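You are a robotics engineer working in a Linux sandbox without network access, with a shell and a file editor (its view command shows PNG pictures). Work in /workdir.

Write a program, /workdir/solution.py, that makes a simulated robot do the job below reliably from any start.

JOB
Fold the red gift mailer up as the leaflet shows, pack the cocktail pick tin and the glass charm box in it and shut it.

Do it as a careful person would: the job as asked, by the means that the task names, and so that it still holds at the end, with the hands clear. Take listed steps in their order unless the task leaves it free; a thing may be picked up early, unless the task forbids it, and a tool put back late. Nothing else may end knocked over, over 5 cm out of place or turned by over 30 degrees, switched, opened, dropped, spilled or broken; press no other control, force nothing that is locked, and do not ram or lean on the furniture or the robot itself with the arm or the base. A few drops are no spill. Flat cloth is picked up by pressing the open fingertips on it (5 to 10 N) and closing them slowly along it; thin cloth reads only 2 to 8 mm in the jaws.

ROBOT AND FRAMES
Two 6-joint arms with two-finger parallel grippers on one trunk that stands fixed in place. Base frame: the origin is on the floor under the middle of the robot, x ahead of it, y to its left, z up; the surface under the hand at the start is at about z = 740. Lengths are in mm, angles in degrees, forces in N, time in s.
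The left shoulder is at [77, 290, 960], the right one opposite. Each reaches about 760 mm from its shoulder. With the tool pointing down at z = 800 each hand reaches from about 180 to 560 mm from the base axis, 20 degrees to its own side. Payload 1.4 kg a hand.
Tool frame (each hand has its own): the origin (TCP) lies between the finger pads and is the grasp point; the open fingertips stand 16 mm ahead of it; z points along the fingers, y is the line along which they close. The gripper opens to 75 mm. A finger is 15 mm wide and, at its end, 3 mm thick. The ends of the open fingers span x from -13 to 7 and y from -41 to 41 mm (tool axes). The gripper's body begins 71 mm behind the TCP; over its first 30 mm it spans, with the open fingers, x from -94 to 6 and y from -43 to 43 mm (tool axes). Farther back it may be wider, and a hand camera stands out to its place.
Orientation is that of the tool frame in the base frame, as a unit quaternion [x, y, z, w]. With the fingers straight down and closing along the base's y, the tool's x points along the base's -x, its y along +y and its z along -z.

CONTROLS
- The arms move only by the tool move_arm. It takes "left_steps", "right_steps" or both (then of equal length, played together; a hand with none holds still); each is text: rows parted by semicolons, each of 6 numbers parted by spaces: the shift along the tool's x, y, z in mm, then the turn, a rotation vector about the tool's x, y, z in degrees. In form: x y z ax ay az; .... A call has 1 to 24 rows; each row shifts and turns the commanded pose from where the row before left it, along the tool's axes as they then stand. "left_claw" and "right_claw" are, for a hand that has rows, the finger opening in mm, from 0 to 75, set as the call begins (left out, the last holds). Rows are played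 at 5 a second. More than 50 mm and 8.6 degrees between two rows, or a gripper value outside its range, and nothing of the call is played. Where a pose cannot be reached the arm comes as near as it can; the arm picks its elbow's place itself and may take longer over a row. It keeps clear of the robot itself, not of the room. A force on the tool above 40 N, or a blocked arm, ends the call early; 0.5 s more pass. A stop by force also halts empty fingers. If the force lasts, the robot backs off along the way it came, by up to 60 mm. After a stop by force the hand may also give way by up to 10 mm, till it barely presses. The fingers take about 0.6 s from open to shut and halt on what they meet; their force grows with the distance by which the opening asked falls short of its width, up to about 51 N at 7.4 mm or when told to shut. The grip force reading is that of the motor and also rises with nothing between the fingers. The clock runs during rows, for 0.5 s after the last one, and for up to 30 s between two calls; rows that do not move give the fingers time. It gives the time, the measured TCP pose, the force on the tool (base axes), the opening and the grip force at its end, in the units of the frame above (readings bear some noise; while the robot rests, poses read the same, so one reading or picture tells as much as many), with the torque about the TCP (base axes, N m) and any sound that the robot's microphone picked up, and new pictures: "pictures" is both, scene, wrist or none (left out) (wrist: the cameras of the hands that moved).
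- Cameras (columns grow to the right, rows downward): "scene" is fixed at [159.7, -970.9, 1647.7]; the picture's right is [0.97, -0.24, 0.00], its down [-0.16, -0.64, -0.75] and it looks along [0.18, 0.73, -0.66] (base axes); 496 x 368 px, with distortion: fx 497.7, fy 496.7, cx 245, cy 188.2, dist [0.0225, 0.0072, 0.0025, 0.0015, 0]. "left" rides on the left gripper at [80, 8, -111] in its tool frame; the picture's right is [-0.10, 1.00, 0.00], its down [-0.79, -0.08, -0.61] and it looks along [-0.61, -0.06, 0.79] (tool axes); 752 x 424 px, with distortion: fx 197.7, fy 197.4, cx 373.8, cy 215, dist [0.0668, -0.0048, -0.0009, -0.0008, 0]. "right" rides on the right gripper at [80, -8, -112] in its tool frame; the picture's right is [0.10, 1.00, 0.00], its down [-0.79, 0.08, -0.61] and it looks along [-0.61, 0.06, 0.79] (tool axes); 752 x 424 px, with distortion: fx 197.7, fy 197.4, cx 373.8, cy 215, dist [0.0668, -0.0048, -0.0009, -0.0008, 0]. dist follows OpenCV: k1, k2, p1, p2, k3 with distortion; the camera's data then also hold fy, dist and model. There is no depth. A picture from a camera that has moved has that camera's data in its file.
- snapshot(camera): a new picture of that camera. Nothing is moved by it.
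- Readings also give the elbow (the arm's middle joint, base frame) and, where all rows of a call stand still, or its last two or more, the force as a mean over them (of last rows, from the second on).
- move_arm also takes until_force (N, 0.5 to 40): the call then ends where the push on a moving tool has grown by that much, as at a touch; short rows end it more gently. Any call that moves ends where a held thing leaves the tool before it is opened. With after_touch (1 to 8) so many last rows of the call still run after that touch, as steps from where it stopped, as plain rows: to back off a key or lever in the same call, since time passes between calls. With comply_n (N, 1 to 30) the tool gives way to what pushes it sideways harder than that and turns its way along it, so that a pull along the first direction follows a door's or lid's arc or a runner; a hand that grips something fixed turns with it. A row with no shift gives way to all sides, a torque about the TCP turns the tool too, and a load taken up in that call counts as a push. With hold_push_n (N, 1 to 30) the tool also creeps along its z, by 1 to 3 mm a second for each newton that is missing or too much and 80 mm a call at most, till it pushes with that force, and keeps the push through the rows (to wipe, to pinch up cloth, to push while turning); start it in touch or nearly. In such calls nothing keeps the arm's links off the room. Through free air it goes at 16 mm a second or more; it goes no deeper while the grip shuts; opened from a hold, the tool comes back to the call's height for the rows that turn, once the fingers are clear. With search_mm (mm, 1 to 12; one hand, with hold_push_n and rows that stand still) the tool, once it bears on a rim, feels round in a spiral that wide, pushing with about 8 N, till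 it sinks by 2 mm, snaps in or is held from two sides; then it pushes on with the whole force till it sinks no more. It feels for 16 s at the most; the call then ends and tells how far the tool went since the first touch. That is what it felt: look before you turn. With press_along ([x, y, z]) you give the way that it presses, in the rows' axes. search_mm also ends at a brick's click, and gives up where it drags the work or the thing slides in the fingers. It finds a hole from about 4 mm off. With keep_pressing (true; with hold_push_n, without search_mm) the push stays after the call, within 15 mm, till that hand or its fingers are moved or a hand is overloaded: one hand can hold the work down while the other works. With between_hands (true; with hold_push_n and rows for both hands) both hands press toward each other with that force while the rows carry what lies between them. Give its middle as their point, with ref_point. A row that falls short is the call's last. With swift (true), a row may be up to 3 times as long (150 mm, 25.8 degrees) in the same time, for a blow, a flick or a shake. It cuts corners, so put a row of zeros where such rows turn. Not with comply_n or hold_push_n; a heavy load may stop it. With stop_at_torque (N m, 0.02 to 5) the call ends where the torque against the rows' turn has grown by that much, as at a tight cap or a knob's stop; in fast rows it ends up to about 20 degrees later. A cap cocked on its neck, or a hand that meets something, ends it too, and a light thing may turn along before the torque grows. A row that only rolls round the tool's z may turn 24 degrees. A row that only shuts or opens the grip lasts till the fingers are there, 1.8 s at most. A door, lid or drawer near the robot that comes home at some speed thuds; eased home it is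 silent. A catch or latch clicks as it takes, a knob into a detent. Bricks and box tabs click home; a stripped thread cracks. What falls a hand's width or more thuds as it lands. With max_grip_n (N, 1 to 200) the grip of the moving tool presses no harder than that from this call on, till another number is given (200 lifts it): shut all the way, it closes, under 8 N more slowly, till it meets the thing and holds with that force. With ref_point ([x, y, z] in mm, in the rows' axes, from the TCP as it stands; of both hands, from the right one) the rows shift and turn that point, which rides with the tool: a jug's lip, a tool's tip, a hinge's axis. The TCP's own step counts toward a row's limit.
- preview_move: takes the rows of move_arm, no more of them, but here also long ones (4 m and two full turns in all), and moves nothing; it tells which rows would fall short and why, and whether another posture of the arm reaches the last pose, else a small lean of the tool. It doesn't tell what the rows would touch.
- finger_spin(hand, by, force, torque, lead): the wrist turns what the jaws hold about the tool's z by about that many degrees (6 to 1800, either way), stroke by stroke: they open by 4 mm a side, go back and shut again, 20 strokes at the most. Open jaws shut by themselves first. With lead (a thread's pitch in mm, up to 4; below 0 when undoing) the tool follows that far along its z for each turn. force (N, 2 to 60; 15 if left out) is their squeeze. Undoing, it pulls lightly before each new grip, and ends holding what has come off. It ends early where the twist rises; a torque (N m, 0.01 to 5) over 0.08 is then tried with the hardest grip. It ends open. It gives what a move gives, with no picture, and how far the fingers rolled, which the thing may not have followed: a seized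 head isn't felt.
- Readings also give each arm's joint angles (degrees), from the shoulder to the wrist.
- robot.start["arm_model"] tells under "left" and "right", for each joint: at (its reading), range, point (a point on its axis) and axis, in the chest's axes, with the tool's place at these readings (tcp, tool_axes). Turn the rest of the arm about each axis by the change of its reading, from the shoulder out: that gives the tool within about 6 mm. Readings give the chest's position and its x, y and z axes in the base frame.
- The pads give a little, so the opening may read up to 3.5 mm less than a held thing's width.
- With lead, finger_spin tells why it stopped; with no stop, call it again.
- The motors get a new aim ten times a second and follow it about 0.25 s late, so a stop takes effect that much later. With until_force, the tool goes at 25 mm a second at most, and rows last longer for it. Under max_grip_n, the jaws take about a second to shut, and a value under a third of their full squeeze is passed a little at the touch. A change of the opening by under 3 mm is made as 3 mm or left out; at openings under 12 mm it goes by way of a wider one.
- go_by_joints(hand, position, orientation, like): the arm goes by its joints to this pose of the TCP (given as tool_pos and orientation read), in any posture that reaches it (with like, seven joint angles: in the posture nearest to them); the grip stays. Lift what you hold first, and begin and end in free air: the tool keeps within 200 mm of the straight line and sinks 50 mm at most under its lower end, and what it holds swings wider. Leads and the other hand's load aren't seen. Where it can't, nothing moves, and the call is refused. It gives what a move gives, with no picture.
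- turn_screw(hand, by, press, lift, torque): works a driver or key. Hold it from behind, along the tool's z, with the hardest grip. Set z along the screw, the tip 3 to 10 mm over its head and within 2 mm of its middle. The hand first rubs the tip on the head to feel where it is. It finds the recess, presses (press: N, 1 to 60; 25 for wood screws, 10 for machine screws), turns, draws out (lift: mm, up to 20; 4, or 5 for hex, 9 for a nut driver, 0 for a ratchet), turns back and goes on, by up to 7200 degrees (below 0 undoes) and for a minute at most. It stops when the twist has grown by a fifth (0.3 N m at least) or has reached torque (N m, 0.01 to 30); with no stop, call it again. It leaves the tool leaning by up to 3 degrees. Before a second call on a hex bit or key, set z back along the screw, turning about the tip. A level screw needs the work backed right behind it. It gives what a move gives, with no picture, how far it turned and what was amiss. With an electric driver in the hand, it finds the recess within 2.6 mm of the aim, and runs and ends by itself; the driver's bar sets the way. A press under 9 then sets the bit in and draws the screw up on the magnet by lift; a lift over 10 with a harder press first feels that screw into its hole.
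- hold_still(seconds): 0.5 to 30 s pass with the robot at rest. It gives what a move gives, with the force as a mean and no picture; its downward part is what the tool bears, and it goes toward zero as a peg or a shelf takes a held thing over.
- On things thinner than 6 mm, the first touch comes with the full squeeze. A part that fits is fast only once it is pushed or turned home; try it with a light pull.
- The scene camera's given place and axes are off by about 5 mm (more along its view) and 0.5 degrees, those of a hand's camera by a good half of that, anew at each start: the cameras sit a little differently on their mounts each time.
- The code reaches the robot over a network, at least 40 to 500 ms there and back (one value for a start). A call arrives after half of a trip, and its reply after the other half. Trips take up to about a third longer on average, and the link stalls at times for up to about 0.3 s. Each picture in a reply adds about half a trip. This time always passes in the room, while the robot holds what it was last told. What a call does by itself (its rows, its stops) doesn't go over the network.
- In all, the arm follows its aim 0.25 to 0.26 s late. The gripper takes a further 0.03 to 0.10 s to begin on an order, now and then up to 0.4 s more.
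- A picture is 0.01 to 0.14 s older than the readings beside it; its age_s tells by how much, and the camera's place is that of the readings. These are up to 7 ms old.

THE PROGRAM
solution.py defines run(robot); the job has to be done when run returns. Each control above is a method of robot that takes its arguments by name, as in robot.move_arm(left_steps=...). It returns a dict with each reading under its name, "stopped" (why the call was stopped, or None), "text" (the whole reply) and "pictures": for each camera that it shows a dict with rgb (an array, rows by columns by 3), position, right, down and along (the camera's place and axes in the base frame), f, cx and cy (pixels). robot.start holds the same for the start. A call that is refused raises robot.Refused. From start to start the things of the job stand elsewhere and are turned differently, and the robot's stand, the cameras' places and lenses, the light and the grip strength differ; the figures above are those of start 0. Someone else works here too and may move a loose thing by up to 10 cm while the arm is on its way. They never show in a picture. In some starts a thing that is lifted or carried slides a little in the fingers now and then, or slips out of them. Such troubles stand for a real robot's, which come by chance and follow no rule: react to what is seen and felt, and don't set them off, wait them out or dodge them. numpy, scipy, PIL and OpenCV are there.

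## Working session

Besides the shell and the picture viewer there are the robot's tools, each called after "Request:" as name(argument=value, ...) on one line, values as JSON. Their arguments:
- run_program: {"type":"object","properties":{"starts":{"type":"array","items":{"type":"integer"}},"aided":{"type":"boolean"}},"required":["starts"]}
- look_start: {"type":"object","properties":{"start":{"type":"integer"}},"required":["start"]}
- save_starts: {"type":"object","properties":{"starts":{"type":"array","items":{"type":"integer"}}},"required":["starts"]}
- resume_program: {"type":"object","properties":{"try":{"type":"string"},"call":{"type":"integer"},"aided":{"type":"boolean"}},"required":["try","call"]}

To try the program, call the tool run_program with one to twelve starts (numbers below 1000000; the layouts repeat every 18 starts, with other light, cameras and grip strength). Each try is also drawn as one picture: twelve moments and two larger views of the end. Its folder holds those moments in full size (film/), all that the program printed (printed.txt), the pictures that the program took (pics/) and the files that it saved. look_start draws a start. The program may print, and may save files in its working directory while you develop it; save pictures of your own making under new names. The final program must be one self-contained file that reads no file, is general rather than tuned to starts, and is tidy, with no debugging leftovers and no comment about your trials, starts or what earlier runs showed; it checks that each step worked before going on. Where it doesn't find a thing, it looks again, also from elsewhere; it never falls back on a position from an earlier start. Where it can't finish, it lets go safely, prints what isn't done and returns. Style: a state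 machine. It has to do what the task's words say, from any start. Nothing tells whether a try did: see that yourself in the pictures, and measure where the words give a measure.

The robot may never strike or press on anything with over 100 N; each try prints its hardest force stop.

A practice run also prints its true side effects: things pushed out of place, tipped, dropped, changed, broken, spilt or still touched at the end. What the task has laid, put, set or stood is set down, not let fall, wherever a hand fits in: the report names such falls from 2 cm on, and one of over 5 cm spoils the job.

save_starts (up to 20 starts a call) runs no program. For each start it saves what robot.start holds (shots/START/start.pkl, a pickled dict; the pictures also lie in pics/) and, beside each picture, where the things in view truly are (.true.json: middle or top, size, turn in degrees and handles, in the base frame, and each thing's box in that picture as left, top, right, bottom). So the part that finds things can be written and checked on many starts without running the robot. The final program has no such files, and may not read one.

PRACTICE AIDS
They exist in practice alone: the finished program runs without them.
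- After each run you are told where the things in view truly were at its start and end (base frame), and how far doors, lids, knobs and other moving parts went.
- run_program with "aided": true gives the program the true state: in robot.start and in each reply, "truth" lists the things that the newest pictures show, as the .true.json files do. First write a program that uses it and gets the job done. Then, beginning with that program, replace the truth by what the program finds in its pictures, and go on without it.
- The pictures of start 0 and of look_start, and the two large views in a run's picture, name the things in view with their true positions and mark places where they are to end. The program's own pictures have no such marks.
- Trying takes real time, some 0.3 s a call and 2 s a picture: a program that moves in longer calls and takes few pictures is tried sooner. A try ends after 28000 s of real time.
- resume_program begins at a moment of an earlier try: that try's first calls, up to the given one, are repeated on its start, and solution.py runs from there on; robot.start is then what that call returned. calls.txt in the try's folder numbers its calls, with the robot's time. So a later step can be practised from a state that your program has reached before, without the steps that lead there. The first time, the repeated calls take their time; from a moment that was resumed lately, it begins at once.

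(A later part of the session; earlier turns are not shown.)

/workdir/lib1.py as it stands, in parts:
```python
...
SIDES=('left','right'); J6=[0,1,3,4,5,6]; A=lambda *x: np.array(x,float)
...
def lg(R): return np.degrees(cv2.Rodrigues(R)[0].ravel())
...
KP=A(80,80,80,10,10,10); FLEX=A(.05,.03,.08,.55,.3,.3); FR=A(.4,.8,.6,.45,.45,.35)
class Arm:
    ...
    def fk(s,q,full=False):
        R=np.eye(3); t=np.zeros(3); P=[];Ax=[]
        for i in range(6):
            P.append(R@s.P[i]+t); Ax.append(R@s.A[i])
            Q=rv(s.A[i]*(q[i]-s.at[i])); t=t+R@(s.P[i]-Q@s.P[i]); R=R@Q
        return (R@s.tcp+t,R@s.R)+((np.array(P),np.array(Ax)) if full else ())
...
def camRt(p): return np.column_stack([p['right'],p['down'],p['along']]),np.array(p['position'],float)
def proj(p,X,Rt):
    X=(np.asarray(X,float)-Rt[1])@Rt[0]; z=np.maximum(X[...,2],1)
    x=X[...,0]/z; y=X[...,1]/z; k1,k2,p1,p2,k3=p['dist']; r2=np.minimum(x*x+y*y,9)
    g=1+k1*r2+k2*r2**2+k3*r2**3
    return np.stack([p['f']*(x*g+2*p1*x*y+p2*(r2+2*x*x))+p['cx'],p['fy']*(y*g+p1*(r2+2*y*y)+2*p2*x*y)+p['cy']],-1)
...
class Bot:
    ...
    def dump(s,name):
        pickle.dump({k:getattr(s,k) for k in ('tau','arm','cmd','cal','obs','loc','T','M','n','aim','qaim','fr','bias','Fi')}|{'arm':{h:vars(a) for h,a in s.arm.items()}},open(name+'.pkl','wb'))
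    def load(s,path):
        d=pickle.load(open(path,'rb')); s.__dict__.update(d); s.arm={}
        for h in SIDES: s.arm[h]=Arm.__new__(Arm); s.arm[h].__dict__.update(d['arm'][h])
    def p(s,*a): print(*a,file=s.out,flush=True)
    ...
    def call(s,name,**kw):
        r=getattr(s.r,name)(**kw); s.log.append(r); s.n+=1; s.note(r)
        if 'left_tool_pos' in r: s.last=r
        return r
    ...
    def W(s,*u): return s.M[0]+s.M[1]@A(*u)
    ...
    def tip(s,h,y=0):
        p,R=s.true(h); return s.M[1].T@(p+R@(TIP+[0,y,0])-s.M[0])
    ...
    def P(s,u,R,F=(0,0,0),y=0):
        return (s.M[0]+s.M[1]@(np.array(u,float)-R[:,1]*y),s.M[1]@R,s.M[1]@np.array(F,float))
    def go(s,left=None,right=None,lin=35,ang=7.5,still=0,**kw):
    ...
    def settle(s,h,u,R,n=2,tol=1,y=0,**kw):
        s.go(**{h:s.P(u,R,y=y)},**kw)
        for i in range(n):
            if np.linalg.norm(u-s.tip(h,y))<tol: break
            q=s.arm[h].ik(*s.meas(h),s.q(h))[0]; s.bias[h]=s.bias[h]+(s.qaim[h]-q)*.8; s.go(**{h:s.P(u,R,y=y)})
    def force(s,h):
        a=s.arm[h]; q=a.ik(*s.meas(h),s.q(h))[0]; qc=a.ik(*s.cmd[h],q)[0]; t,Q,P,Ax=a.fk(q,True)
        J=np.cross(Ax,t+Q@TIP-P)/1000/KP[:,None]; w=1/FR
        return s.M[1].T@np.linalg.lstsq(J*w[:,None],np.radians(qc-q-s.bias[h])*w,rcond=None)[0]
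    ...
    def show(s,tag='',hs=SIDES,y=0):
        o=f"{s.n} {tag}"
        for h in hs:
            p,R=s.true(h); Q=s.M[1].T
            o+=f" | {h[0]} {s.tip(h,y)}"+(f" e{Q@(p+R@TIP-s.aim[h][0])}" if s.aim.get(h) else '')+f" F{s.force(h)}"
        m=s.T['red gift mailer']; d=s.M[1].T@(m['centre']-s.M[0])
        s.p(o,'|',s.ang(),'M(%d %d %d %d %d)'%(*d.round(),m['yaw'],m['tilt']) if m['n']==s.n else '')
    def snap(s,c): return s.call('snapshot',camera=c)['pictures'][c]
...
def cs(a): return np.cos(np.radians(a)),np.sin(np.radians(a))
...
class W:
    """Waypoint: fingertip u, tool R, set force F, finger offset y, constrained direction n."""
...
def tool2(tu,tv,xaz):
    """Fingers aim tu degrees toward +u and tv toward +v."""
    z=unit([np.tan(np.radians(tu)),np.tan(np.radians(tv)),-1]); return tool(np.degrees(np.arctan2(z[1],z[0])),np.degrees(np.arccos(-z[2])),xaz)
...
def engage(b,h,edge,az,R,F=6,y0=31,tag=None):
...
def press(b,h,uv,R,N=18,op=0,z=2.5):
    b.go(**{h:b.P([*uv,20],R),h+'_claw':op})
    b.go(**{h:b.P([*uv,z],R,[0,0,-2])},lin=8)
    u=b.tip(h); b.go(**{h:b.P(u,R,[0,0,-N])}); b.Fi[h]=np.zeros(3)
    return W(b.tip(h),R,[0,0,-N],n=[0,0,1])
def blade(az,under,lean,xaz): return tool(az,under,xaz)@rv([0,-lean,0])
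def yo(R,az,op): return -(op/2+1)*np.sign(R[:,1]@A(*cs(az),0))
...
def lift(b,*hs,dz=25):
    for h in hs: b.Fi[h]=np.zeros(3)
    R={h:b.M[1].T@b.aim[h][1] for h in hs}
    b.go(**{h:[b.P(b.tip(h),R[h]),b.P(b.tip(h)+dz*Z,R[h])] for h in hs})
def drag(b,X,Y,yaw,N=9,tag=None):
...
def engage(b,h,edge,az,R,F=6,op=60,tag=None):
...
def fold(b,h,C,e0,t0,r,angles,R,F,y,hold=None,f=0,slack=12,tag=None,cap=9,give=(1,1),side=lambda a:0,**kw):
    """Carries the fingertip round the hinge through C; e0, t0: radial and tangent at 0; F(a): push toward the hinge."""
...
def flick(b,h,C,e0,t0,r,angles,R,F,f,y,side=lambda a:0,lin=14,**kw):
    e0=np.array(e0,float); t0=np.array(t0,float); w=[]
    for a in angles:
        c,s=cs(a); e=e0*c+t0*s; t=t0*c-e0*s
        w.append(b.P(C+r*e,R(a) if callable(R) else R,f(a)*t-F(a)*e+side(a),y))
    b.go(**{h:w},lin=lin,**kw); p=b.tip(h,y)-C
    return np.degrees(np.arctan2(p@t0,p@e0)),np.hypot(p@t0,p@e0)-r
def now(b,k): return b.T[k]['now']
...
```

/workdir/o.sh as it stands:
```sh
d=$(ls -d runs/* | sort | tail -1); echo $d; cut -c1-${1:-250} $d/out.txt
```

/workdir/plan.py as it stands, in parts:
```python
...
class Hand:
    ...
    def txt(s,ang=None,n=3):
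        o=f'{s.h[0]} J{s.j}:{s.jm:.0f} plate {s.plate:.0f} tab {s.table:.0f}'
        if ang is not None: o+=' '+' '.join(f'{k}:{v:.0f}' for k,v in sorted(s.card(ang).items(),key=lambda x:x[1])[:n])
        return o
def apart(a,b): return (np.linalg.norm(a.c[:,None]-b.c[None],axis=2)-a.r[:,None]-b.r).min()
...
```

```bash
cd /workdir && cat > t10.py <<'E'
exec(open('lib1.py').read())
from scipy.optimize import least_squares
st=pickle.load(open('shots/10/start.pkl','rb')); p=st['pictures']['scene']; Rt=camRt(p)
q=np.array([(423,50),(593,164),(503,250),(373,156)])*496/700
def pts(x):
    c=A(x[0],x[1],740); d=A(*cs(x[2]),0); n=A(d[1],-d[0],0); up=n*np.sin(np.radians(x[3]))+Z*np.cos(np.radians(x[3]))
    return np.array([c+d*x[4]/2+up*x[5],c-d*x[4]/2+up*x[5],c-d*x[4]/2,c+d*x[4]/2])
r=least_squares(lambda x:(proj(p,pts(x),Rt)-q).ravel(),[680,0,90,20,300,200]); print(r.x,r.fun,pts(r.x))
E
python3 t10.py
```

```text
[675.8   2.3 107.9  31.  429.8 297.8] [ 0.1  0.4  0.5  0.1 -0.4 -0.4 -0.4 -0.2] [[ 755.7  253.9  995.3]
 [ 887.7 -155.1  995.3]
 [ 741.8 -202.2  740. ]
 [ 609.8  206.8  740. ]]
```

```bash
cd /workdir && cat > e21.py <<'E'
@guard
def run(b):
    b.load('/workdir/runs/033_start10/s0.pkl'); b.snap('scene')
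    drag(b,390,0,-90)
    RH=blade(90,10,35,180); h='right'; op=40; u=32
    R=blade(90,10,22,0); y=yo(R,90,op)
    b.go(left=b.P([-20,5,30],RH),right=[b.P([110,-100,50],R,y=y),b.P([u,-132,30],R,y=y)],left_claw=0,right_claw=op)
    H=press(b,'left',(-3,5),RH,N=28,z=5); b.show('hold',['left']); b.dump('s0'); b.p('calls',b.n)
    for F in (12,12,12):
        y,E=engage(b,h,(u,-119.5),90,R,F=6,op=op,tag='eng')
        b.go(left=b.P(H.u,RH,H.F+A(0,-5,0)),right=b.P(E,R,A(0,F,-1),y)); b.show('load',[h],y)
        C=A(u,-56.5,E[2]); r=C[1]-E[1]
        an=flick(b,h,C,(0,-1,0),Z,r,(3,8,15,25,35,45),R,lambda a:np.interp(a,[0,25,45],[F,F,F*.7]),lambda a:np.interp(a,[0,15,45],[2,6,6]),y)
        b.p('flick %.1f %.1f'%an,b.force(h),'fw',now(b,'front wall'),b.mp())
        b.go(left=b.P(H.u,RH,H.F),right=[b.P([u,-112,35],R,y=y),b.P([u,-135,22],R,y=y)]); b.show('rest',[h],y=y)
        if now(b,'front wall')>2: break
E
cat lib1.py e21.py > solution.py
```

```text
(no output)
```

Request:
resume_program(try="runs/033_start10", call=68, aided=true)

```text
start 10: the program ran to its end; ended at 127 s after 16 calls; force stops 0; side effects: gift box is still touched; picture: runs/038_start10/film.png
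truly, at the start (base frame, mm): red gift mailer middle [364.0, 6.0, 741.0], turned -83.0 degrees; cocktail pick tin middle [413.0, 258.0, 749.0], turned -40.0 degrees; red gift mailer inside top [368.0, 6.0, 743.0], turned -83.0 degrees; glass charm box middle [423.0, -311.0, 750.0], turned -116.0 degrees; red gift mailer left wall top middle [344.0, 165.0, 741.0], turned to 0.0 degrees (shut 90.0, open 0.0); red gift mailer left inner wall middle [340.0, 199.0, 741.0], turned to 0.0 degrees (shut 90.0, open 0.0); red gift mailer right front ear middle [293.0, -119.0, 741.0], turned to -0.0 degrees (shut 90.0, open 0.0); red gift mailer left outer wall middle [349.0, 130.0, 741.0], turned to -0.0 degrees (shut 90.0, open 0.0); red gift mailer right outer wall middle [380.0, -118.0, 741.0], turned to -0.0 degrees (shut 90.0, open 0.0); red gift mailer right wall top middle [384.0, -153.0, 741.0], turned to 0.0 degrees (shut 90.0, open 0.0); red gift mailer right inner wall middle [389.0, -187.0, 741.0], turned to 0.0 degrees (shut 90.0, open 0.0); red gift mailer left back ear middle [436.0, 131.0, 741.0], turned to 0.0 degrees (shut 90.0, open 0.0); red gift mailer left front ear middle [264.0, 109.0, 741.0], turned to -0.0 degrees (shut 90.0, open 0.0); red gift mailer front wall middle [277.0, -5.0, 741.0], turned to 0.0 degrees (shut 90.0, open 0.0); red gift mailer right back ear middle [465.0, -97.0, 741.0], turned to 0.0 degrees (shut 90.0, open 0.0); red gift mailer left lid wing middle [525.0, 132.0, 741.0], turned to 0.0 degrees (shut 90.0, open 0.0)
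truly, at the end (base frame, mm): red gift mailer middle [385.0, -2.0, 741.0], turned -90.0 degrees; cocktail pick tin middle [417.0, 263.0, 749.0], turned -34.0 degrees; red gift mailer inside top [389.0, -2.0, 743.0], turned -90.0 degrees; glass charm box middle [423.0, -311.0, 750.0], turned -116.0 degrees; red gift mailer front wall middle [297.0, -1.0, 742.0], turned to 0.0 degrees (shut 90.0, open 0.0); red gift mailer back wall middle [469.0, -3.0, 756.0], turned to 27.9 degrees (shut 90.0, open 0.0); red gift mailer right front ear middle [297.0, -116.0, 742.0], turned to 0.0 degrees (shut 90.0, open 0.0); red gift mailer left outer wall middle [386.0, 123.0, 742.0], turned to 0.0 degrees (shut 90.0, open 0.0); red gift mailer left back ear middle [469.0, 112.0, 756.0], turned to 0.0 degrees (shut 90.0, open 0.0); red gift mailer left front ear middle [299.0, 114.0, 742.0], turned to 0.0 degrees (shut 90.0, open 0.0); red gift mailer right outer wall middle [384.0, -127.0, 742.0], turned to 0.0 degrees (shut 90.0, open 0.0); red gift mailer left wall top middle [386.0, 158.0, 742.0], turned to 0.2 degrees (shut 90.0, open 0.0); red gift mailer right back ear middle [467.0, -118.0, 756.0], turned to 0.0 degrees (shut 90.0, open 0.0); red gift mailer lid middle [544.0, -4.0, 800.0], turned to 3.5 degrees (shut 90.0, open 0.0); red gift mailer right wall top middle [383.0, -162.0, 742.0], turned to 0.3 degrees (shut 90.0, open 0.0); red gift mailer left inner wall middle [386.0, 192.0, 742.0], turned to 0.0 degrees (shut 90.0, open 0.0)
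truly, parts that move: red gift mailer left wall top turns from 90 (shut) to 0 (open) degrees: 0 at the start, 0 to 0.3 on the way, 0.2 at the end; red gift mailer left inner wall turns from 90 (shut) to 0 (open) degrees: 0 at the start, 0 to 0 on the way, 0 at the end; red gift mailer right front ear turns from 90 (shut) to 0 (open) degrees: -0 at the start, -0 to -0 on the way, 0 at the end; red gift mailer left outer wall turns from 90 (shut) to 0 (open) degrees: -0 at the start, -0 to -0 on the way, 0 at the end; red gift mailer right outer wall turns from 90 (shut) to 0 (open) degrees: -0 at the start, -0 to -0 on the way, 0 at the end; red gift mailer right wall top turns from 90 (shut) to 0 (open) degrees: 0 at the start, 0 to 0.3 on the way, 0.3 at the end; red gift mailer right inner wall turns from 90 (shut) to 0 (open) degrees: 0 at the start, 0 to 0 on the way, 0 at the end; red gift mailer left back ear turns from 90 (shut) to 0 (open) degrees: 0 at the start, 0 to 0 on the way, 0 at the end
```

```bash
cd /workdir && sh o.sh
```

```text
runs/038_start10
dragged [383.  -1. 740.] -91.0
   >> ['stops so far: 1', 'stopped in row 11 (left hand): the arm was blocked (hand on something outside); the commanded pose is now the measured one']
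HALT
```

```bash
cd /workdir && tail -4 runs/038_start10/calls.txt | cut -c1-1500; ls runs/038_start10/film; python3 - <<'E'
import pickle
L=pickle.load(open('/workdir/runs/038_start10/log.pkl','rb'))
for r in L[-3:]: print(r['text'][:1500]); print()
E
```

```text
81 121.6 s move_arm
82 122.4 s move_arm
83 123.5 s move_arm
84 126.8 s move_arm
00_106s.png
01_106s.png
02_108s.png
03_108s.png
04_108s.png
05_114s.png
06_114s.png
07_122s.png
08_122s.png
09_122s.png
10_127s.png
11_127s.png
clock: 122.4
left_tool_pos: [382.9, 13.8, 767.5]
left_orientation: [0.679, 0.668, -0.17, 0.252]
left_ft_force: [-3.0, 2.2, 1.8]
left_moment: [0.02, 0.04, -0.07]
left_opening: 0.0
left_finger_force: 45.4
left_joint angles: [36.9, 34.9, 0.0, 115.4, 2.0, 66.9, -48.4]
left_elbow: [196.9, 197.1, 1177.0]
right_tool_pos: [266.0, -26.4, 788.6]
right_orientation: [0.708, -0.671, -0.072, -0.208]
right_ft_force: [-1.3, -2.0, 1.2]
right_moment: [-0.06, 0.04, 0.03]
right_opening: 40.2
right_finger_force: 0.0
right_joint angles: [55.3, 18.4, 0.0, 133.5, 3.0, 85.6, -36.8]
right_elbow: [118.9, -214.9, 1210.1]
left joints allow a turn about the tool's z of: [70.0, -170.0]
chest position: [0.2, -0.1, 960.1]
chest axes: [[1.0, 0.0, 0.0], [0.0, 1.0, 0.0], [0.0, 0.0, 1.0]]

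clock: 123.5
left_tool_pos: [382.8, 14.8, 756.8]
left_orientation: [0.679, 0.669, -0.168, 0.249]
left_ft_force: [-0.3, 0.6, 6.1]
left_moment: [0.07, 0.06, 0.02]
left_opening: 0.0
left_finger_force: 45.7
left_joint angles: [36.9, 36.6, 0.0, 115.5, 0.6, 67.2, -48.3]
left_elbow: [202.0, 193.9, 1171.9]
right_tool_pos: [266.0, -26.4, 788.6]
right_orientation: [0.708, -0.671, -0.072, -0.208]
right_ft_force: [-0.7, -1.8, 0.9]
right_moment: [-0.01, 0.02, 0.02]
right_opening: 40.2
right_finger_force: 0.0
right_joint angles: [55.3, 18.4, 0.0, 133.5, 3.0, 85.6, -36.8]
right_elbow: [118.9, -214.9, 1210.1]
left joints allow a turn about the tool's z of: [70.0, -170.0]
chest position: [0.2, -0.1, 960.1]
chest axes: [[1.0, 0.0, 0.0001], [0.0, 1.0, 0.0], [-0.0001, 0.0, 1.0]]

clock: 126.8
left_tool_pos: [385.0, 14.2, 757.4]
left_orientation: [0.679, 0.665, -0.163, 0.263]
left_ft_force: [-0.4, 0.5, 1.3]
left_moment: [-0.1, -0.02, 0.0]
left_opening: 0.0
left_finger_force: 45.5
left_joint angles: [36.9, 36.2, 0.0, 116.8, -2.2, 67.5, -48.3]
left_elbow: [201.0, 194.1, 1173.0]
right_tool_pos: [266.2, -26.3, 788.8]
right_orientation: [0.708, -0.671, -0.073, -0.208]
right_ft_force: [1.2, -1.3, 0.1]
right_moment: [0.0, 0.01, 0.04]
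right_opening: 40.2
right_finger_force: 0.0
right_joint angles: [55.2, 18.4, 0.0, 133.5, 3.0, 85.5, -36.8]
right_elbow: [118.9, -214.9, 1210.1]
left joints allow a turn about the tool's z of: [70.0, -170.0]
chest position: [0.2, -0.1, 960.1]
chest axes: [[1.0, 0.0001, 0.0], [-0.0001, 1.0, 0.0], [0.0, 0.0, 1.0]]
stops so far: 1
stopped in row 11 (left hand): the arm was blocked (hand on something outside); the commanded pose is now the measured one
```

View /workdir/runs/038_start10/film.png

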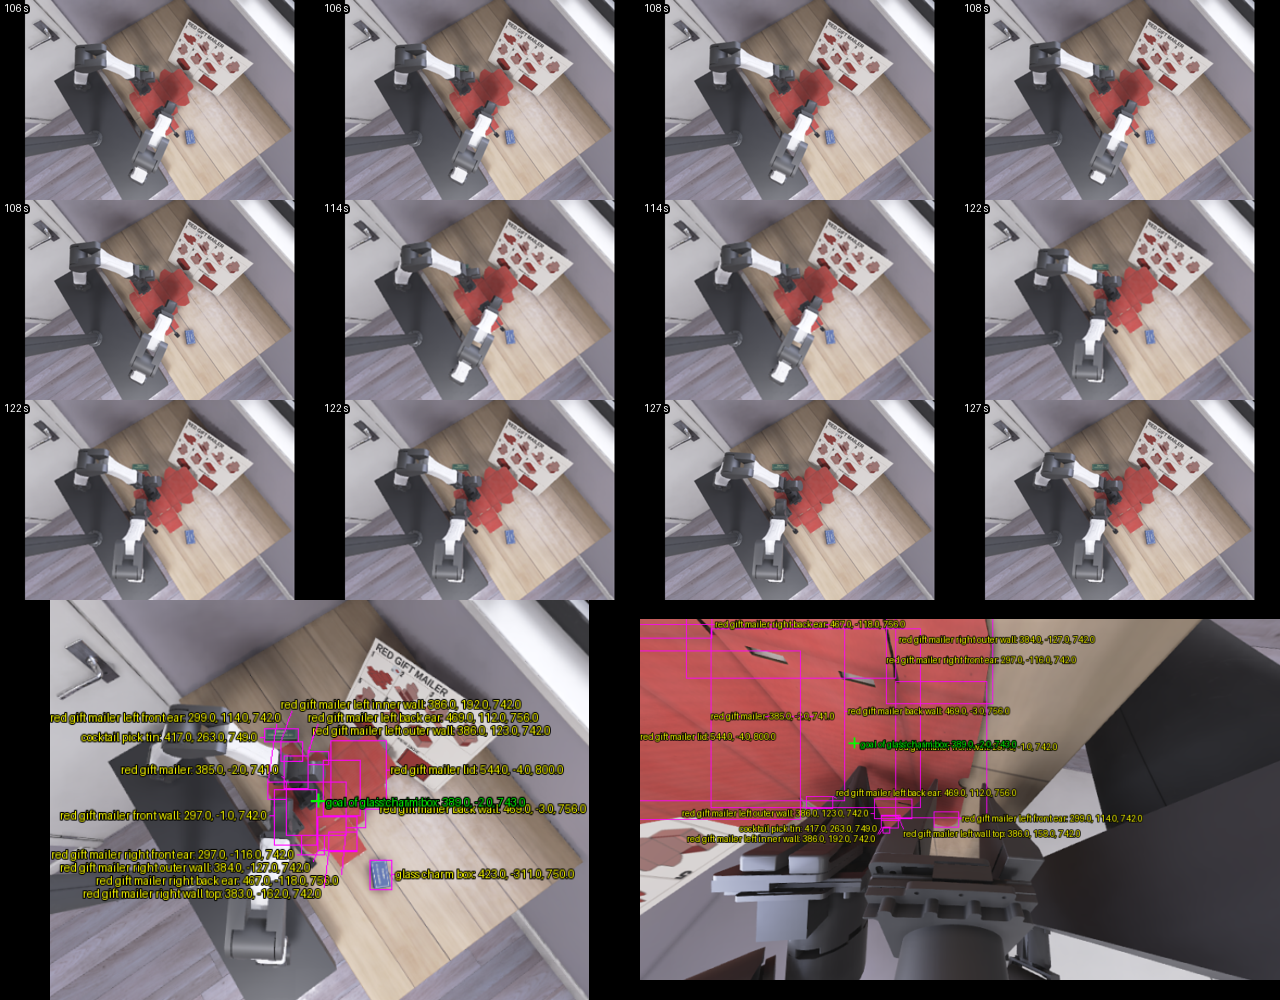

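```bash
cd /workdir && cat > t11.py <<'E'
exec(open('lib1.py').read())
import glob
for f in sorted(glob.glob('runs/0[1-3]*/log.pkl')):
    L=pickle.load(open(f,'rb')); best=[0,0]; bl=''
    for r in L:
        if 'blocked' in r.get('text',''): bl=' BLOCKED '+[l for l in r['text'].split('\n') if 'blocked' in l][0][:40]
        if 'cmd' not in r: continue
        for h in SIDES:
            p,R=r['cmd'][h]; d=np.linalg.norm(p-r[h+'_tool_pos']); a=np.linalg.norm(lg(R.T@Rot.from_quat(r[h+'_orientation']).as_matrix()))
            best=[max(best[0],d),max(best[1],a)]
    print(f[5:8],np.array(best),bl)
exec(open('plan.py').read())
for RH,X in ((blade(90,10,35,180),383),(blade(90,0,35,180),383),(blade(90,0,35,180),316),(blade(90,0,25,180),383),(tool2(30,0,270),351),(blade(0,0,15,180),383)):
  for N in (25,28):
    a=Hand('left',A(-3,5,2.5),RH,0,0,(0,0,-N),X=X); b=Hand('left',A(-3,5,2.5),RH,0,0,(0,0,0),X=X)
    dq=(a.q-b.q)*(1+FLEX*KP*np.pi/180); p,R=ARM['left'].fk(b.q+dq); p0,R0=ARM['left'].fk(b.q); print(N,dq,p-p0,'%.1f %.1f'%(np.linalg.norm(p-p0),np.linalg.norm(lg(R.T@R0))))
E
python3 t11.py
```

```text
010 [39.2  5.9] 
011 [8.9 1.7] 
012 [44.3  7. ] 
013 [46.7  5.9] 
014 [46.2  5.7] 
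015 [49.8  9.7] 
016 [49.8  6.9] 
017 [53.7  7.9] 
018 [52.4  8.8] 
019 [55.   7.4] 
021 [64.4 10.4] 
022 [73.6 12.5] 
023 [69.3 12.3] 
024 [73.7 12.8] 
025 [79.7 13.6] 
026 [70.4 12.8] 
027 [74.7 12.4] 
028 [112.4  22.9] 
029 [138.4  25.9] 
030 [136.9  26.2] 
031 [136.4  26.1] 
032 [136.3  26.1] 
033 [135.7  26.1] 
034 [67.1 13.4] 
035 [64.7 13.4] 
036 [110.8  21. ] 
037 [109.1  20.9] 
038 [92.5 19.3]  BLOCKED stopped in row 11 (left hand): the arm w
25 [ 0.   7.9  5.3 16.1  4.7  1.2] [-104.1   96.6  -77.7] 161.9 30.0
28 [ 0.   8.8  5.9 18.   5.3  1.3] [-117.5  108.8  -82.2] 180.0 33.6
25 [ 0.   7.8  4.9 10.5  7.9  0. ] [-79.3  82.9 -73.7] 136.4 24.5
28 [ 0.   8.8  5.5 11.7  8.8  0. ] [-89.6  93.5 -79.3] 151.9 27.4
25 [ 0.   6.9  4.6 12.   7.1  0. ] [-71.8  89.9 -61. ] 130.2 24.5
28 [ 0.   7.8  5.2 13.4  7.9  0. ] [-81.  101.3 -65.1] 145.1 27.5
25 [0.  7.9 4.8 6.9 4.2 0. ] [-67.9  69.6 -68.6] 119.0 20.0
28 [0.  8.8 5.4 7.7 4.7 0. ] [-76.6  78.4 -74.5] 132.5 22.4
25 [ 0.   7.2  4.1  4.8 14.6 -3.3] [-45.5  74.5 -75.1] 115.2 21.2
28 [ 0.   8.1  4.6  5.4 16.3 -3.7] [-51.9  84.4 -81.8] 128.5 23.8
25 [0.  7.9 4.5 2.5 0.5 0. ] [-54.7  50.8 -67.3] 100.5 15.0
28 [0.  8.8 5.1 2.8 0.6 0. ] [-61.8  57.4 -74. ] 112.2 16.8
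```

```bash
cd /workdir && cat >> plan.py <<'E'
def lead(h,u,R,F,X=385):
    a=Hand(h,u,R,0,0,F,X=X); b=Hand(h,u,R,0,0,(0,0,0),X=X); dq=(a.q-b.q)*(1+FLEX*KP*np.pi/180)
    p,Q=ARM[h].fk(b.q+dq); p0,Q0=ARM[h].fk(b.q); return '%.0f/%.0f'%(np.linalg.norm(p-p0),np.linalg.norm(lg(Q.T@Q0)))
E
cat > t9.py <<'E'
exec(open('plan.py').read())
for X in (385,):
  for hn,RH,uh in (('b25',blade(90,0,25,180),(-5,8)),('b30-10',blade(90,-10,30,180),(-5,8)),('t25',tool2(25,0,270),(-5,8)),('t25-10',tool2(25,-10,270),(-5,8)),('t20-15',tool2(20,-15,270),(-5,8)),('t20-15x240',tool2(20,-15,240),(-5,8))):
    H=Hand('left',A(*uh,2.5),RH,0,0,(0,-5,-28),X=X)
    print(hn,H.txt(dict(bw=40,l=5,fw=0)),lead('left',A(*uh,2.5),RH,(0,-5,-28)))
    for under,lean,op in ((10,22,40),(20,28,40)):
      R=blade(90,under,lean,0); y=yo(R,90,op); o=''
      for a,r,u in ((0,63,30),(35,63,30),(60,55,45),(90,50,50),(140,48,55)):
        c,s=cs(a); P=Hand('right',A(u,-56.5-r*c,2+r*s),R,op,y,(0,6,3),X=X)
        o+=f' | {a}: ap{apart(H,P):.0f} '
      print('   ',under,lean,op,o)
E
python3 t9.py
```

```text
b25 l J4:53 plate 110 tab 26 base:11 bw:42 fw:57 165/31
    10 22 40  | 0: ap-18  | 35: ap-28  | 60: ap-4  | 90: ap-1  | 140: ap-3 
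    20 28 40  | 0: ap1  | 35: ap-3  | 60: ap10  | 90: ap19  | 140: ap9 
b30-10 l J4:48 plate 140 tab 22 base:10 bw:38 lbe:46 146/26
    10 22 40  | 0: ap6  | 35: ap1  | 60: ap5  | 90: ap12  | 140: ap9 
    20 28 40  | 0: ap6  | 35: ap25  | 60: ap29  | 90: ap29  | 140: ap27 
t25 l J4:54 plate 78 tab 21 base:6 l:12 bw:13 151/27
    10 22 40  | 0: ap27  | 35: ap26  | 60: ap33  | 90: ap38  | 140: ap35 
    20 28 40  | 0: ap55  | 35: ap52  | 60: ap57  | 90: ap57  | 140: ap53 
t25-10 l J4:45 plate 115 tab 17 l:-3 bw:-1 llw:4 132/22
    10 22 40  | 0: ap54  | 35: ap51  | 60: ap47  | 90: ap40  | 140: ap31 
    20 28 40  | 0: ap67  | 35: ap73  | 60: ap67  | 90: ap60  | 140: ap51 
t20-15 l J4:36 plate 138 tab 16 l:-5 bw:-3 base:4 121/18
    10 22 40  | 0: ap54  | 35: ap51  | 60: ap50  | 90: ap37  | 140: ap18 
    20 28 40  | 0: ap66  | 35: ap70  | 60: ap66  | 90: ap51  | 140: ap39 
t20-15x240 l J4:34 plate 154 tab 20 l:-1 bw:5 base:6 113/15
    10 22 40  | 0: ap40  | 35: ap36  | 60: ap32  | 90: ap17  | 140: ap-4 
    20 28 40  | 0: ap53  | 35: ap58  | 60: ap50  | 90: ap33  | 140: ap17 
```

```bash
cd /workdir && sed -i "s/RH=blade(90,10,35,180)/RH=tool2(25,-5,265)/; s/press(b,'left',(-3,5),RH,N=28,z=5)/press(b,'left',(-5,3),RH,N=27,z=4)/; s/u=32/u=28/" e21.py && cat lib1.py e21.py > solution.py
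```

```text
(no output)
```

Request:
resume_program(try="runs/033_start10", call=68, aided=true)

```text
start 10: the program ran to its end; ended at 163 s after 38 calls; force stops 0; side effects: gift box is still touched; picture: runs/039_start10/film.png
truly, at the start (base frame, mm): red gift mailer middle [364.0, 6.0, 741.0], turned -83.0 degrees; cocktail pick tin middle [413.0, 258.0, 749.0], turned -40.0 degrees; red gift mailer inside top [368.0, 6.0, 743.0], turned -83.0 degrees; glass charm box middle [423.0, -311.0, 750.0], turned -116.0 degrees; red gift mailer left wall top middle [344.0, 165.0, 741.0], turned to 0.0 degrees (shut 90.0, open 0.0); red gift mailer left inner wall middle [340.0, 199.0, 741.0], turned to 0.0 degrees (shut 90.0, open 0.0); red gift mailer right front ear middle [293.0, -119.0, 741.0], turned to -0.0 degrees (shut 90.0, open 0.0); red gift mailer left outer wall middle [349.0, 130.0, 741.0], turned to -0.0 degrees (shut 90.0, open 0.0); red gift mailer right outer wall middle [380.0, -118.0, 741.0], turned to -0.0 degrees (shut 90.0, open 0.0); red gift mailer right wall top middle [384.0, -153.0, 741.0], turned to 0.0 degrees (shut 90.0, open 0.0); red gift mailer right inner wall middle [389.0, -187.0, 741.0], turned to 0.0 degrees (shut 90.0, open 0.0); red gift mailer left back ear middle [436.0, 131.0, 741.0], turned to 0.0 degrees (shut 90.0, open 0.0); red gift mailer left front ear middle [264.0, 109.0, 741.0], turned to -0.0 degrees (shut 90.0, open 0.0); red gift mailer front wall middle [277.0, -5.0, 741.0], turned to 0.0 degrees (shut 90.0, open 0.0); red gift mailer right back ear middle [465.0, -97.0, 741.0], turned to 0.0 degrees (shut 90.0, open 0.0); red gift mailer left lid wing middle [525.0,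 132.0, 741.0], turned to 0.0 degrees (shut 90.0, open 0.0)
truly, at the end (base frame, mm): red gift mailer middle [386.0, 2.0, 741.0], turned -89.0 degrees; cocktail pick tin middle [417.0, 263.0, 749.0], turned -34.0 degrees; red gift mailer inside top [390.0, 2.0, 743.0], turned -89.0 degrees; glass charm box middle [423.0, -311.0, 750.0], turned -116.0 degrees; red gift mailer front wall middle [299.0, 0.0, 742.0], turned to 0.0 degrees (shut 90.0, open 0.0); red gift mailer back wall middle [471.0, 3.0, 756.0], turned to 28.0 degrees (shut 90.0, open 0.0); red gift mailer right front ear middle [302.0, -115.0, 742.0], turned to 0.0 degrees (shut 90.0, open 0.0); red gift mailer left outer wall middle [384.0, 127.0, 742.0], turned to 0.1 degrees (shut 90.0, open 0.0); red gift mailer left back ear middle [468.0, 118.0, 756.0], turned to 0.0 degrees (shut 90.0, open 0.0); red gift mailer left front ear middle [298.0, 115.0, 742.0], turned to 0.0 degrees (shut 90.0, open 0.0); red gift mailer right outer wall middle [389.0, -123.0, 742.0], turned to 0.1 degrees (shut 90.0, open 0.0); red gift mailer left wall top middle [384.0, 162.0, 742.0], turned to 0.2 degrees (shut 90.0, open 0.0); red gift mailer right back ear middle [471.0, -112.0, 756.0], turned to 0.0 degrees (shut 90.0, open 0.0); red gift mailer lid middle [545.0, 4.0, 800.0], turned to 3.6 degrees (shut 90.0, open 0.0); red gift mailer right wall top middle [389.0, -158.0, 742.0], turned to 0.2 degrees (shut 90.0, open 0.0); red gift mailer left inner wall middle [383.0, 196.0, 742.0], turned to 0.0 degrees (shut 90.0, open 0.0)
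truly, parts that move: red gift mailer left wall top turns from 90 (shut) to 0 (open) degrees: 0 at the start, 0 to 0.2 on the way, 0.2 at the end; red gift mailer left inner wall turns from 90 (shut) to 0 (open) degrees: 0 at the start, 0 to 0 on the way, 0 at the end; red gift mailer right front ear turns from 90 (shut) to 0 (open) degrees: -0 at the start, -0 to -0 on the way, 0 at the end; red gift mailer left outer wall turns from 90 (shut) to 0 (open) degrees: -0 at the start, -0 to 0.1 on the way, 0.1 at the end; red gift mailer right outer wall turns from 90 (shut) to 0 (open) degrees: -0 at the start, -0 to 0.1 on the way, 0.1 at the end; red gift mailer right wall top turns from 90 (shut) to 0 (open) degrees: 0 at the start, 0 to 0.3 on the way, 0.2 at the end; red gift mailer right inner wall turns from 90 (shut) to 0 (open) degrees: 0 at the start, 0 to 0 on the way, 0 at the end; red gift mailer left back ear turns from 90 (shut) to 0 (open) degrees: 0 at the start, 0 to 0 on the way, 0 at the end
```

```bash
cd /workdir && sh o.sh
```

```text
runs/039_start10
dragged [385.   1. 740.] -90.0
79 hold | l [-8.2 -1.7  3.2] e[-1.3  0.3 -0.7] F[  0.3  -0.2 -27.3] | bw=28 l=3 M(0 0 1 -90 0)
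calls 79
85 eng (-16.2 6.2) (-2.0 5.5) (-2.4 5.2) M(0 0 1 y0 t0)
86 load | r [  38.1 -122.5    5.2] e[10.1 -0.5 -1.2] F[-3.2 13.5 -6.4] | bw=28 l=3 M(0 0 1 -90 0)
flick 105.3 8.3 [ 0.4 -1.2  1.6] fw 0.0 M(-1 1 1 y1 t0)
88 rest | r [  28.2 -134.7   22.1] e[0.2 0.3 0. ] F[-1.1  1.3 -4.2] | bw=28 l=3 M(-1 1 1 -89 0)
94 eng (-12.7 6.2) (-0.8 5.6) (-0.9 5.4) M(-1 1 1 y1 t0)
95 load | r [  36.9 -120.9    4.7] e[ 9.  -0.5 -1.8] F[-1.9 13.1 -4.5] | bw=28 l=3 M(-1 1 1 -89 0)
flick 103.1 9.2 [ 1.4 -0.1  1.4] fw 0.2 M(-1 1 1 y1 t0)
97 rest | r [  26.9 -135.9   23. ] e[-1.1 -0.9  0.9] F[-2.   2.1 -6.8] | bw=28 l=3 M(-1 1 1 -89 0)
103 eng (-12.9 6.1) (-0.9 5.4) (-0.7 5.3) M(-1 1 1 y1 t0)
104 load | r [  36.9 -121.     5. ] e[ 9.1 -0.7 -1.5] F[-1.7 13.2 -4.4] | bw=28 l=3 M(-1 1 1 -89 0)
flick 103.0 7.3 [ 2.8 -1.3  3.9] fw 0.0 M(-1 1 1 y1 t0)
106 rest | r [  25.8 -137.6   19.5] e[-2.2 -2.6 -2.6] F[-0.4  1.1 -2.8] | bw=28 l=3 M(-1 1 1 -89 0)
```

```bash
cd /workdir && grep -l -E "(row|low|riw|liw|fw)=" runs/*/out.txt; for f in $(grep -l -E "(row|low|riw|liw)=[0-9]{2}" runs/*/out.txt | tail -3); do echo == $f; grep -E "(row|low|riw|liw)=" $f | cut -c1-170 | head -12; done
```

```text
runs/006_start10/out.txt
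runs/012_start10/out.txt
runs/018_start10/out.txt
runs/024_start10/out.txt
runs/027_start10/out.txt
runs/033_start10/out.txt
```

```bash
cd /workdir && cat > t9.py <<'E'
exec(open('plan.py').read())
for X in (385,):
  for hn,RH,uh in (('b20',blade(90,0,20,180),(-45,0)),('b25-5',blade(90,-5,25,180),(-45,0)),('t20',tool2(20,0,240),(-25,0)),('t25',tool2(25,-5,265),(-20,0))):
    H=Hand('left',A(*uh,2.5),RH,0,0,(0,0,-25),X=X)
    print(hn,H.txt(dict(bw=40,l=5,fw=0)),lead('left',A(*uh,2.5),RH,(0,0,-25)))
    for under,lean,op in ((28,20,56),(28,28,56)):
      R=blade(90,under,lean,0); y=yo(R,90,op); o=''
      for a,r,u in ((0,73,50),(0,50,50),(60,48,50),(90,48,50),(140,48,55)):
        c,s=cs(a); P=Hand('right',A(u,-56.5-r*c,2+r*s),R,op,y,(0,4,3),X=X)
        o+=f' | {a}: ap{apart(H,P):.0f} '+(P.txt() if hn=='b20' else '')
      print('   ',under,lean,op,o)
E
python3 t9.py
```

```text
b20 l J4:60 plate 139 tab 27 base:12 low:40 fw:50 100/16
    28 20 56  | 0: ap40 r J3:30 plate 36 tab 19 | 0: ap33 r J3:33 plate 53 tab 19 | 60: ap12 r J3:39 plate 96 tab 61 | 90: ap11 r J3:43 plate 122 tab 67 | 140: ap18 r J3:47 plate 140 tab 50
    28 28 56  | 0: ap43 r J3:23 plate 35 tab 17 | 0: ap35 r J3:26 plate 53 tab 17 | 60: ap28 r J3:32 plate 95 tab 59 | 90: ap28 r J3:37 plate 121 tab 65 | 140: ap35 r J3:42 plate 132 tab 48
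b25-5 l J4:58 plate 152 tab 25 base:11 low:38 bw:48 97/16
    28 20 56  | 0: ap44  | 0: ap49  | 60: ap31  | 90: ap26  | 140: ap32 
    28 28 56  | 0: ap48  | 0: ap49  | 60: ap47  | 90: ap43  | 140: ap48 
t20 l J4:58 plate 111 tab 25 base:9 l:33 bw:35 95/15
    28 20 56  | 0: ap71  | 0: ap53  | 60: ap30  | 90: ap19  | 140: ap15 
    28 28 56  | 0: ap72  | 0: ap61  | 60: ap46  | 90: ap37  | 140: ap32 
t25 l J4:58 plate 112 tab 20 base:6 l:10 bw:10 101/17
    28 20 56  | 0: ap90  | 0: ap80  | 60: ap64  | 90: ap53  | 140: ap41 
    28 28 56  | 0: ap90  | 0: ap85  | 60: ap79  | 90: ap70  | 140: ap59 
```

```bash
cd /workdir && cat > e22.py <<'E'
@guard
def run(b):
    b.load('/workdir/runs/039_start10/s0.pkl'); b.snap('scene')
    lift(b,'left',dz=45)
    RH=blade(90,0,25,180); h='right'; op=56; u=48
    R=blade(90,28,22,0); y=yo(R,90,op)
    bw=now(b,'back wall'); r=42; pt=lambda a:A(-40,56.5+r*cs(a)[0],3+r*cs(a)[1])
    b.go(left=[b.P([-40,20,60],RH),b.P(pt(bw)+14*Z,RH)],right=b.P([u,-133,20],R,y=y),left_claw=0,right_claw=op)
    b.settle(h,A(u,-131,8),R,y=y,n=1)
    b.go(right=b.P([u,-131,3],R,-3*Z,y),lin=4); z0=b.tip(h,y)[2]; b.show('down',[h],y)
    b.go(left=b.P(pt(bw-14),RH),lin=5,pictures='both'); b.show('rock',['left'])
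    b.go(right=b.P([u,-105,z0+2],R,y=y),lin=6); b.show('in',[h],y)
    b.go(right=b.P([u,-105,z0],R,-4*Z,y),lin=6,pictures='wrist'); b.show('in',[h],y)
    b.go(left=b.P(pt(bw)+14*Z,RH),lin=5); b.show('let',[h],y)
    b.go(left=b.P([-40,0,40],RH)); b.go(left=b.P([-40,0,22],RH),lin=6); b.show('over',['left'])
    b.go(left=[b.P([-40,0,10],RH,-3*Z),b.P([-40,0,3],RH,-10*Z),b.P([-40,0,3],RH,-25*Z)],lin=4); b.show('press',['left']); b.snap('right')
    b.Fi['left']=np.zeros(3); H=W(b.tip('left'),RH,[0,0,-25],n=Z)
    f=fold(b,h,A(u,-56.5,2),(0,-1,0),Z,48,(10,22,35,50,65,80,95,110,125,138,146),R,lambda a:np.interp(a,[0,50],[3,0]),y,('left',H),f=3,tag='fw',give=(.5,0),cap=12)
    b.snap('scene'); b.snap('right')
    b.call('hold_still',seconds=20); b.show('held',[h],y)
    f=fold(b,h,A(u,-56.5,2),(0,-1,0),Z,50,(125,100,75,60),R,0,y,('left',H),f=0,tag='fw',give=(0,0),cap=1)
    b.snap('scene'); b.show('rest',[h],y)
E
cat lib1.py e22.py > solution.py
```

```text
(no output)
```

Request:
resume_program(try="runs/039_start10", call=79, aided=true)

```text
start 10: the program ran to its end; ended at 180 s after 33 calls; force stops 0; side effects: gift box is still touched; picture: runs/040_start10/film.png
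truly, at the start (base frame, mm): red gift mailer middle [364.0, 6.0, 741.0], turned -83.0 degrees; cocktail pick tin middle [413.0, 258.0, 749.0], turned -40.0 degrees; red gift mailer inside top [368.0, 6.0, 743.0], turned -83.0 degrees; glass charm box middle [423.0, -311.0, 750.0], turned -116.0 degrees; red gift mailer left wall top middle [344.0, 165.0, 741.0], turned to 0.0 degrees (shut 90.0, open 0.0); red gift mailer left inner wall middle [340.0, 199.0, 741.0], turned to 0.0 degrees (shut 90.0, open 0.0); red gift mailer right front ear middle [293.0, -119.0, 741.0], turned to -0.0 degrees (shut 90.0, open 0.0); red gift mailer left outer wall middle [349.0, 130.0, 741.0], turned to -0.0 degrees (shut 90.0, open 0.0); red gift mailer right outer wall middle [380.0, -118.0, 741.0], turned to -0.0 degrees (shut 90.0, open 0.0); red gift mailer right wall top middle [384.0, -153.0, 741.0], turned to 0.0 degrees (shut 90.0, open 0.0); red gift mailer right inner wall middle [389.0, -187.0, 741.0], turned to 0.0 degrees (shut 90.0, open 0.0); red gift mailer left back ear middle [436.0, 131.0, 741.0], turned to 0.0 degrees (shut 90.0, open 0.0); red gift mailer left front ear middle [264.0, 109.0, 741.0], turned to -0.0 degrees (shut 90.0, open 0.0); red gift mailer front wall middle [277.0, -5.0, 741.0], turned to 0.0 degrees (shut 90.0, open 0.0); red gift mailer right back ear middle [465.0, -97.0, 741.0], turned to 0.0 degrees (shut 90.0, open 0.0); red gift mailer left lid wing middle [525.0, 132.0, 741.0], turned to 0.0 degrees (shut 90.0, open 0.0)
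truly, at the end (base frame, mm): red gift mailer middle [385.0, 1.0, 741.0], turned -89.0 degrees; cocktail pick tin middle [417.0, 263.0, 749.0], turned -34.0 degrees; red gift mailer inside top [389.0, 1.0, 743.0], turned -89.0 degrees; glass charm box middle [423.0, -311.0, 750.0], turned -116.0 degrees; red gift mailer left outer wall middle [384.0, 126.0, 742.0], turned to 0.0 degrees (shut 90.0, open 0.0); red gift mailer front wall middle [297.0, 0.0, 742.0], turned to 0.0 degrees (shut 90.0, open 0.0); red gift mailer right front ear middle [299.0, -114.0, 742.0], turned to 0.0 degrees (shut 90.0, open 0.0); red gift mailer left front ear middle [297.0, 115.0, 742.0], turned to 0.0 degrees (shut 90.0, open 0.0); red gift mailer back wall middle [471.0, 2.0, 754.0], turned to 22.3 degrees (shut 90.0, open 0.0); red gift mailer left wall top middle [383.0, 161.0, 742.0], turned to 0.2 degrees (shut 90.0, open 0.0); red gift mailer left back ear middle [468.0, 117.0, 753.0], turned to 0.0 degrees (shut 90.0, open 0.0); red gift mailer right outer wall middle [386.0, -124.0, 742.0], turned to 0.0 degrees (shut 90.0, open 0.0); red gift mailer right wall top middle [387.0, -159.0, 742.0], turned to 0.3 degrees (shut 90.0, open 0.0); red gift mailer left inner wall middle [383.0, 195.0, 742.0], turned to 0.0 degrees (shut 90.0, open 0.0); red gift mailer right inner wall middle [387.0, -193.0, 742.0], turned to 0.0 degrees (shut 90.0, open 0.0); red gift mailer right back ear middle [471.0, -113.0, 753.0], turned to 0.0 degrees (shut 90.0, open 0.0)
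truly, parts that move: red gift mailer left wall top turns from 90 (shut) to 0 (open) degrees: 0 at the start, 0 to 0.2 on the way, 0.2 at the end; red gift mailer left inner wall turns from 90 (shut) to 0 (open) degrees: 0 at the start, 0 to 0 on the way, 0 at the end; red gift mailer right front ear turns from 90 (shut) to 0 (open) degrees: -0 at the start, -0 to -0 on the way, 0 at the end; red gift mailer left outer wall turns from 90 (shut) to 0 (open) degrees: -0 at the start, -0 to -0 on the way, 0 at the end; red gift mailer right outer wall turns from 90 (shut) to 0 (open) degrees: -0 at the start, -0 to -0 on the way, 0 at the end; red gift mailer right wall top turns from 90 (shut) to 0 (open) degrees: 0 at the start, 0 to 0.3 on the way, 0.3 at the end; red gift mailer right inner wall turns from 90 (shut) to 0 (open) degrees: 0 at the start, 0 to 0 on the way, 0 at the end; red gift mailer left back ear turns from 90 (shut) to 0 (open) degrees: 0 at the start, 0 to 0 on the way, 0 at the end
```

```bash
cd /workdir && sh o.sh
```

```text
runs/040_start10
85 down | r [  48.2 -132.1    6.8] e[ 0.2 -1.1  3.8] F[ -3.5   7.2 -13.9] | bw=28 llw=4 l=3 tf=0 M(0 0 2 -90 0)
86 rock | l [-40.1  98.8  15.3] e[-0.1  1.5  2.2] F[ 0.7  0.4 -1. ] | bw=22 llw=4 l=3 tf=0 M(0 1 12 -89 10)
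87 in | r [  50.9 -128.9    6.4] e[  2.  -23.   -4.4] F[ -5.2  13.5 -18.7] | bw=21 llw=4 l=3 tf=0 M(0 1 10 -89 9)
88 in | r [  49.2 -128.6    6.6] e[  0.4 -22.6  -2.3] F[ -6.2  14.9 -24.9] | bw=21 llw=4 l=3 tf=0 M(0 1 10 -89 8)
89 let | r [  49.4 -128.7    6.5] e[  0.5 -22.6  -2.4] F[ -6.1  14.6 -24.3] | bw=22 llw=4 l=3 tf=0 M(0 0 2 -89 0)
91 over | l [-39.2  -3.5  18.3] e[ 0.8 -3.5 -3.7] F[ 0.6  0.5 -2.7] | bw=22 llw=4 l=3 M(0 0 2 -89 0)
92 press | l [-46.4  -8.    1. ] e[-6.4 -8.  -2. ] F[  0.9  -0.1 -29.3] | bw=22 l=3 M(0 0 1 -89 0)
94 fw 10: 44 r-9.7 x+13.0 f-2.0 bw=22 M(0 0 1 y1 t0)
95 fw 22: 21 r-3.6 x-3.2 f-1.7 bw=22 M(0 0 1 y1 t0)
96 fw 35: 26 r+1.1 x-6.3 f0.4 bw=22 M(0 0 1 y1 t0)
97 fw 50: 55 r+0.8 x+2.7 f-0.1 bw=22 M(0 0 1 y1 t0)
98 fw 65: 67 r+1.1 x+1.4 f-0.3 bw=22 M(0 0 1 y1 t0)
99 fw 80: 81 r+2.0 x+0.1 f-0.5 bw=22 M(0 0 1 y1 t0)
100 fw 95: 93 r+0.2 x+0.5 f0.2 bw=22 M(0 0 1 y1 t0)
101 fw 110: 109 r-0.7 x-1.1 f0.6 bw=22 M(0 0 1 y1 t0)
102 fw 125: 125 r-0.4 x-2.9 f0.7 bw=22 M(0 0 1 y1 t0)
103 fw 138: 136 r+1.1 x-2.9 f2.0 bw=22 M(0 0 1 y1 t0)
104 fw 146: 145 r+3.5 x-3.9 f3.0 bw=22 M(0 0 1 y1 t0)
107 held | r [ 51.4 -13.8  31.7] e[3.8 2.2 2.8] F[-2.2  4.5 -7.9] | bw=22 M(0 0 1 -89 0)
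108 fw 125: 124 r+0.7 x+0.7 f0.9 bw=22 M(0 0 1 y1 t0)
109 fw 100: 102 r+2.5 x+0.7 f-0.3 bw=22 M(0 0 1 y1 t0)
110 fw 75: 74 r-0.3 x+1.8 f-0.3 bw=22 M(0 0 1 y1 t0)
111 fw 60: 57 r+1.7 x-0.4 f0.0 bw=22 M(0 0 1 y1 t0)
112 rest | r [ 48.4 -84.6  45.4] e[ 0.3 -3.  -0.1] F[ 0.4 -0.8  2.3] | bw=22 M(0 0 1 -89 0)
```

```bash
cd /workdir && python3 - <<'E'
s=open('e22.py').read()
a=s.index("    b.settle(h,A(u,-131,8)"); e=s.index("    b.go(left=b.P(pt(bw)+14*Z,RH),lin=5)")
s=s[:a]+"""    b.settle(h,A(u,-131,14),R,y=y,n=2); b.show('down',[h],y)
    b.go(left=b.P(pt(bw-15),RH),lin=5); b.show('rock',['left'])
    b.go(right=b.P([u,-103,13],R,y=y),lin=6,pictures='both'); b.show('in',[h],y)
"""+s[e:]
s=s.replace('op=56','op=68').replace('(10,22,35','(22,35')
open('e22.py','w').write(s)
E
cat lib1.py e22.py > solution.py
```

```text
(no output)
```

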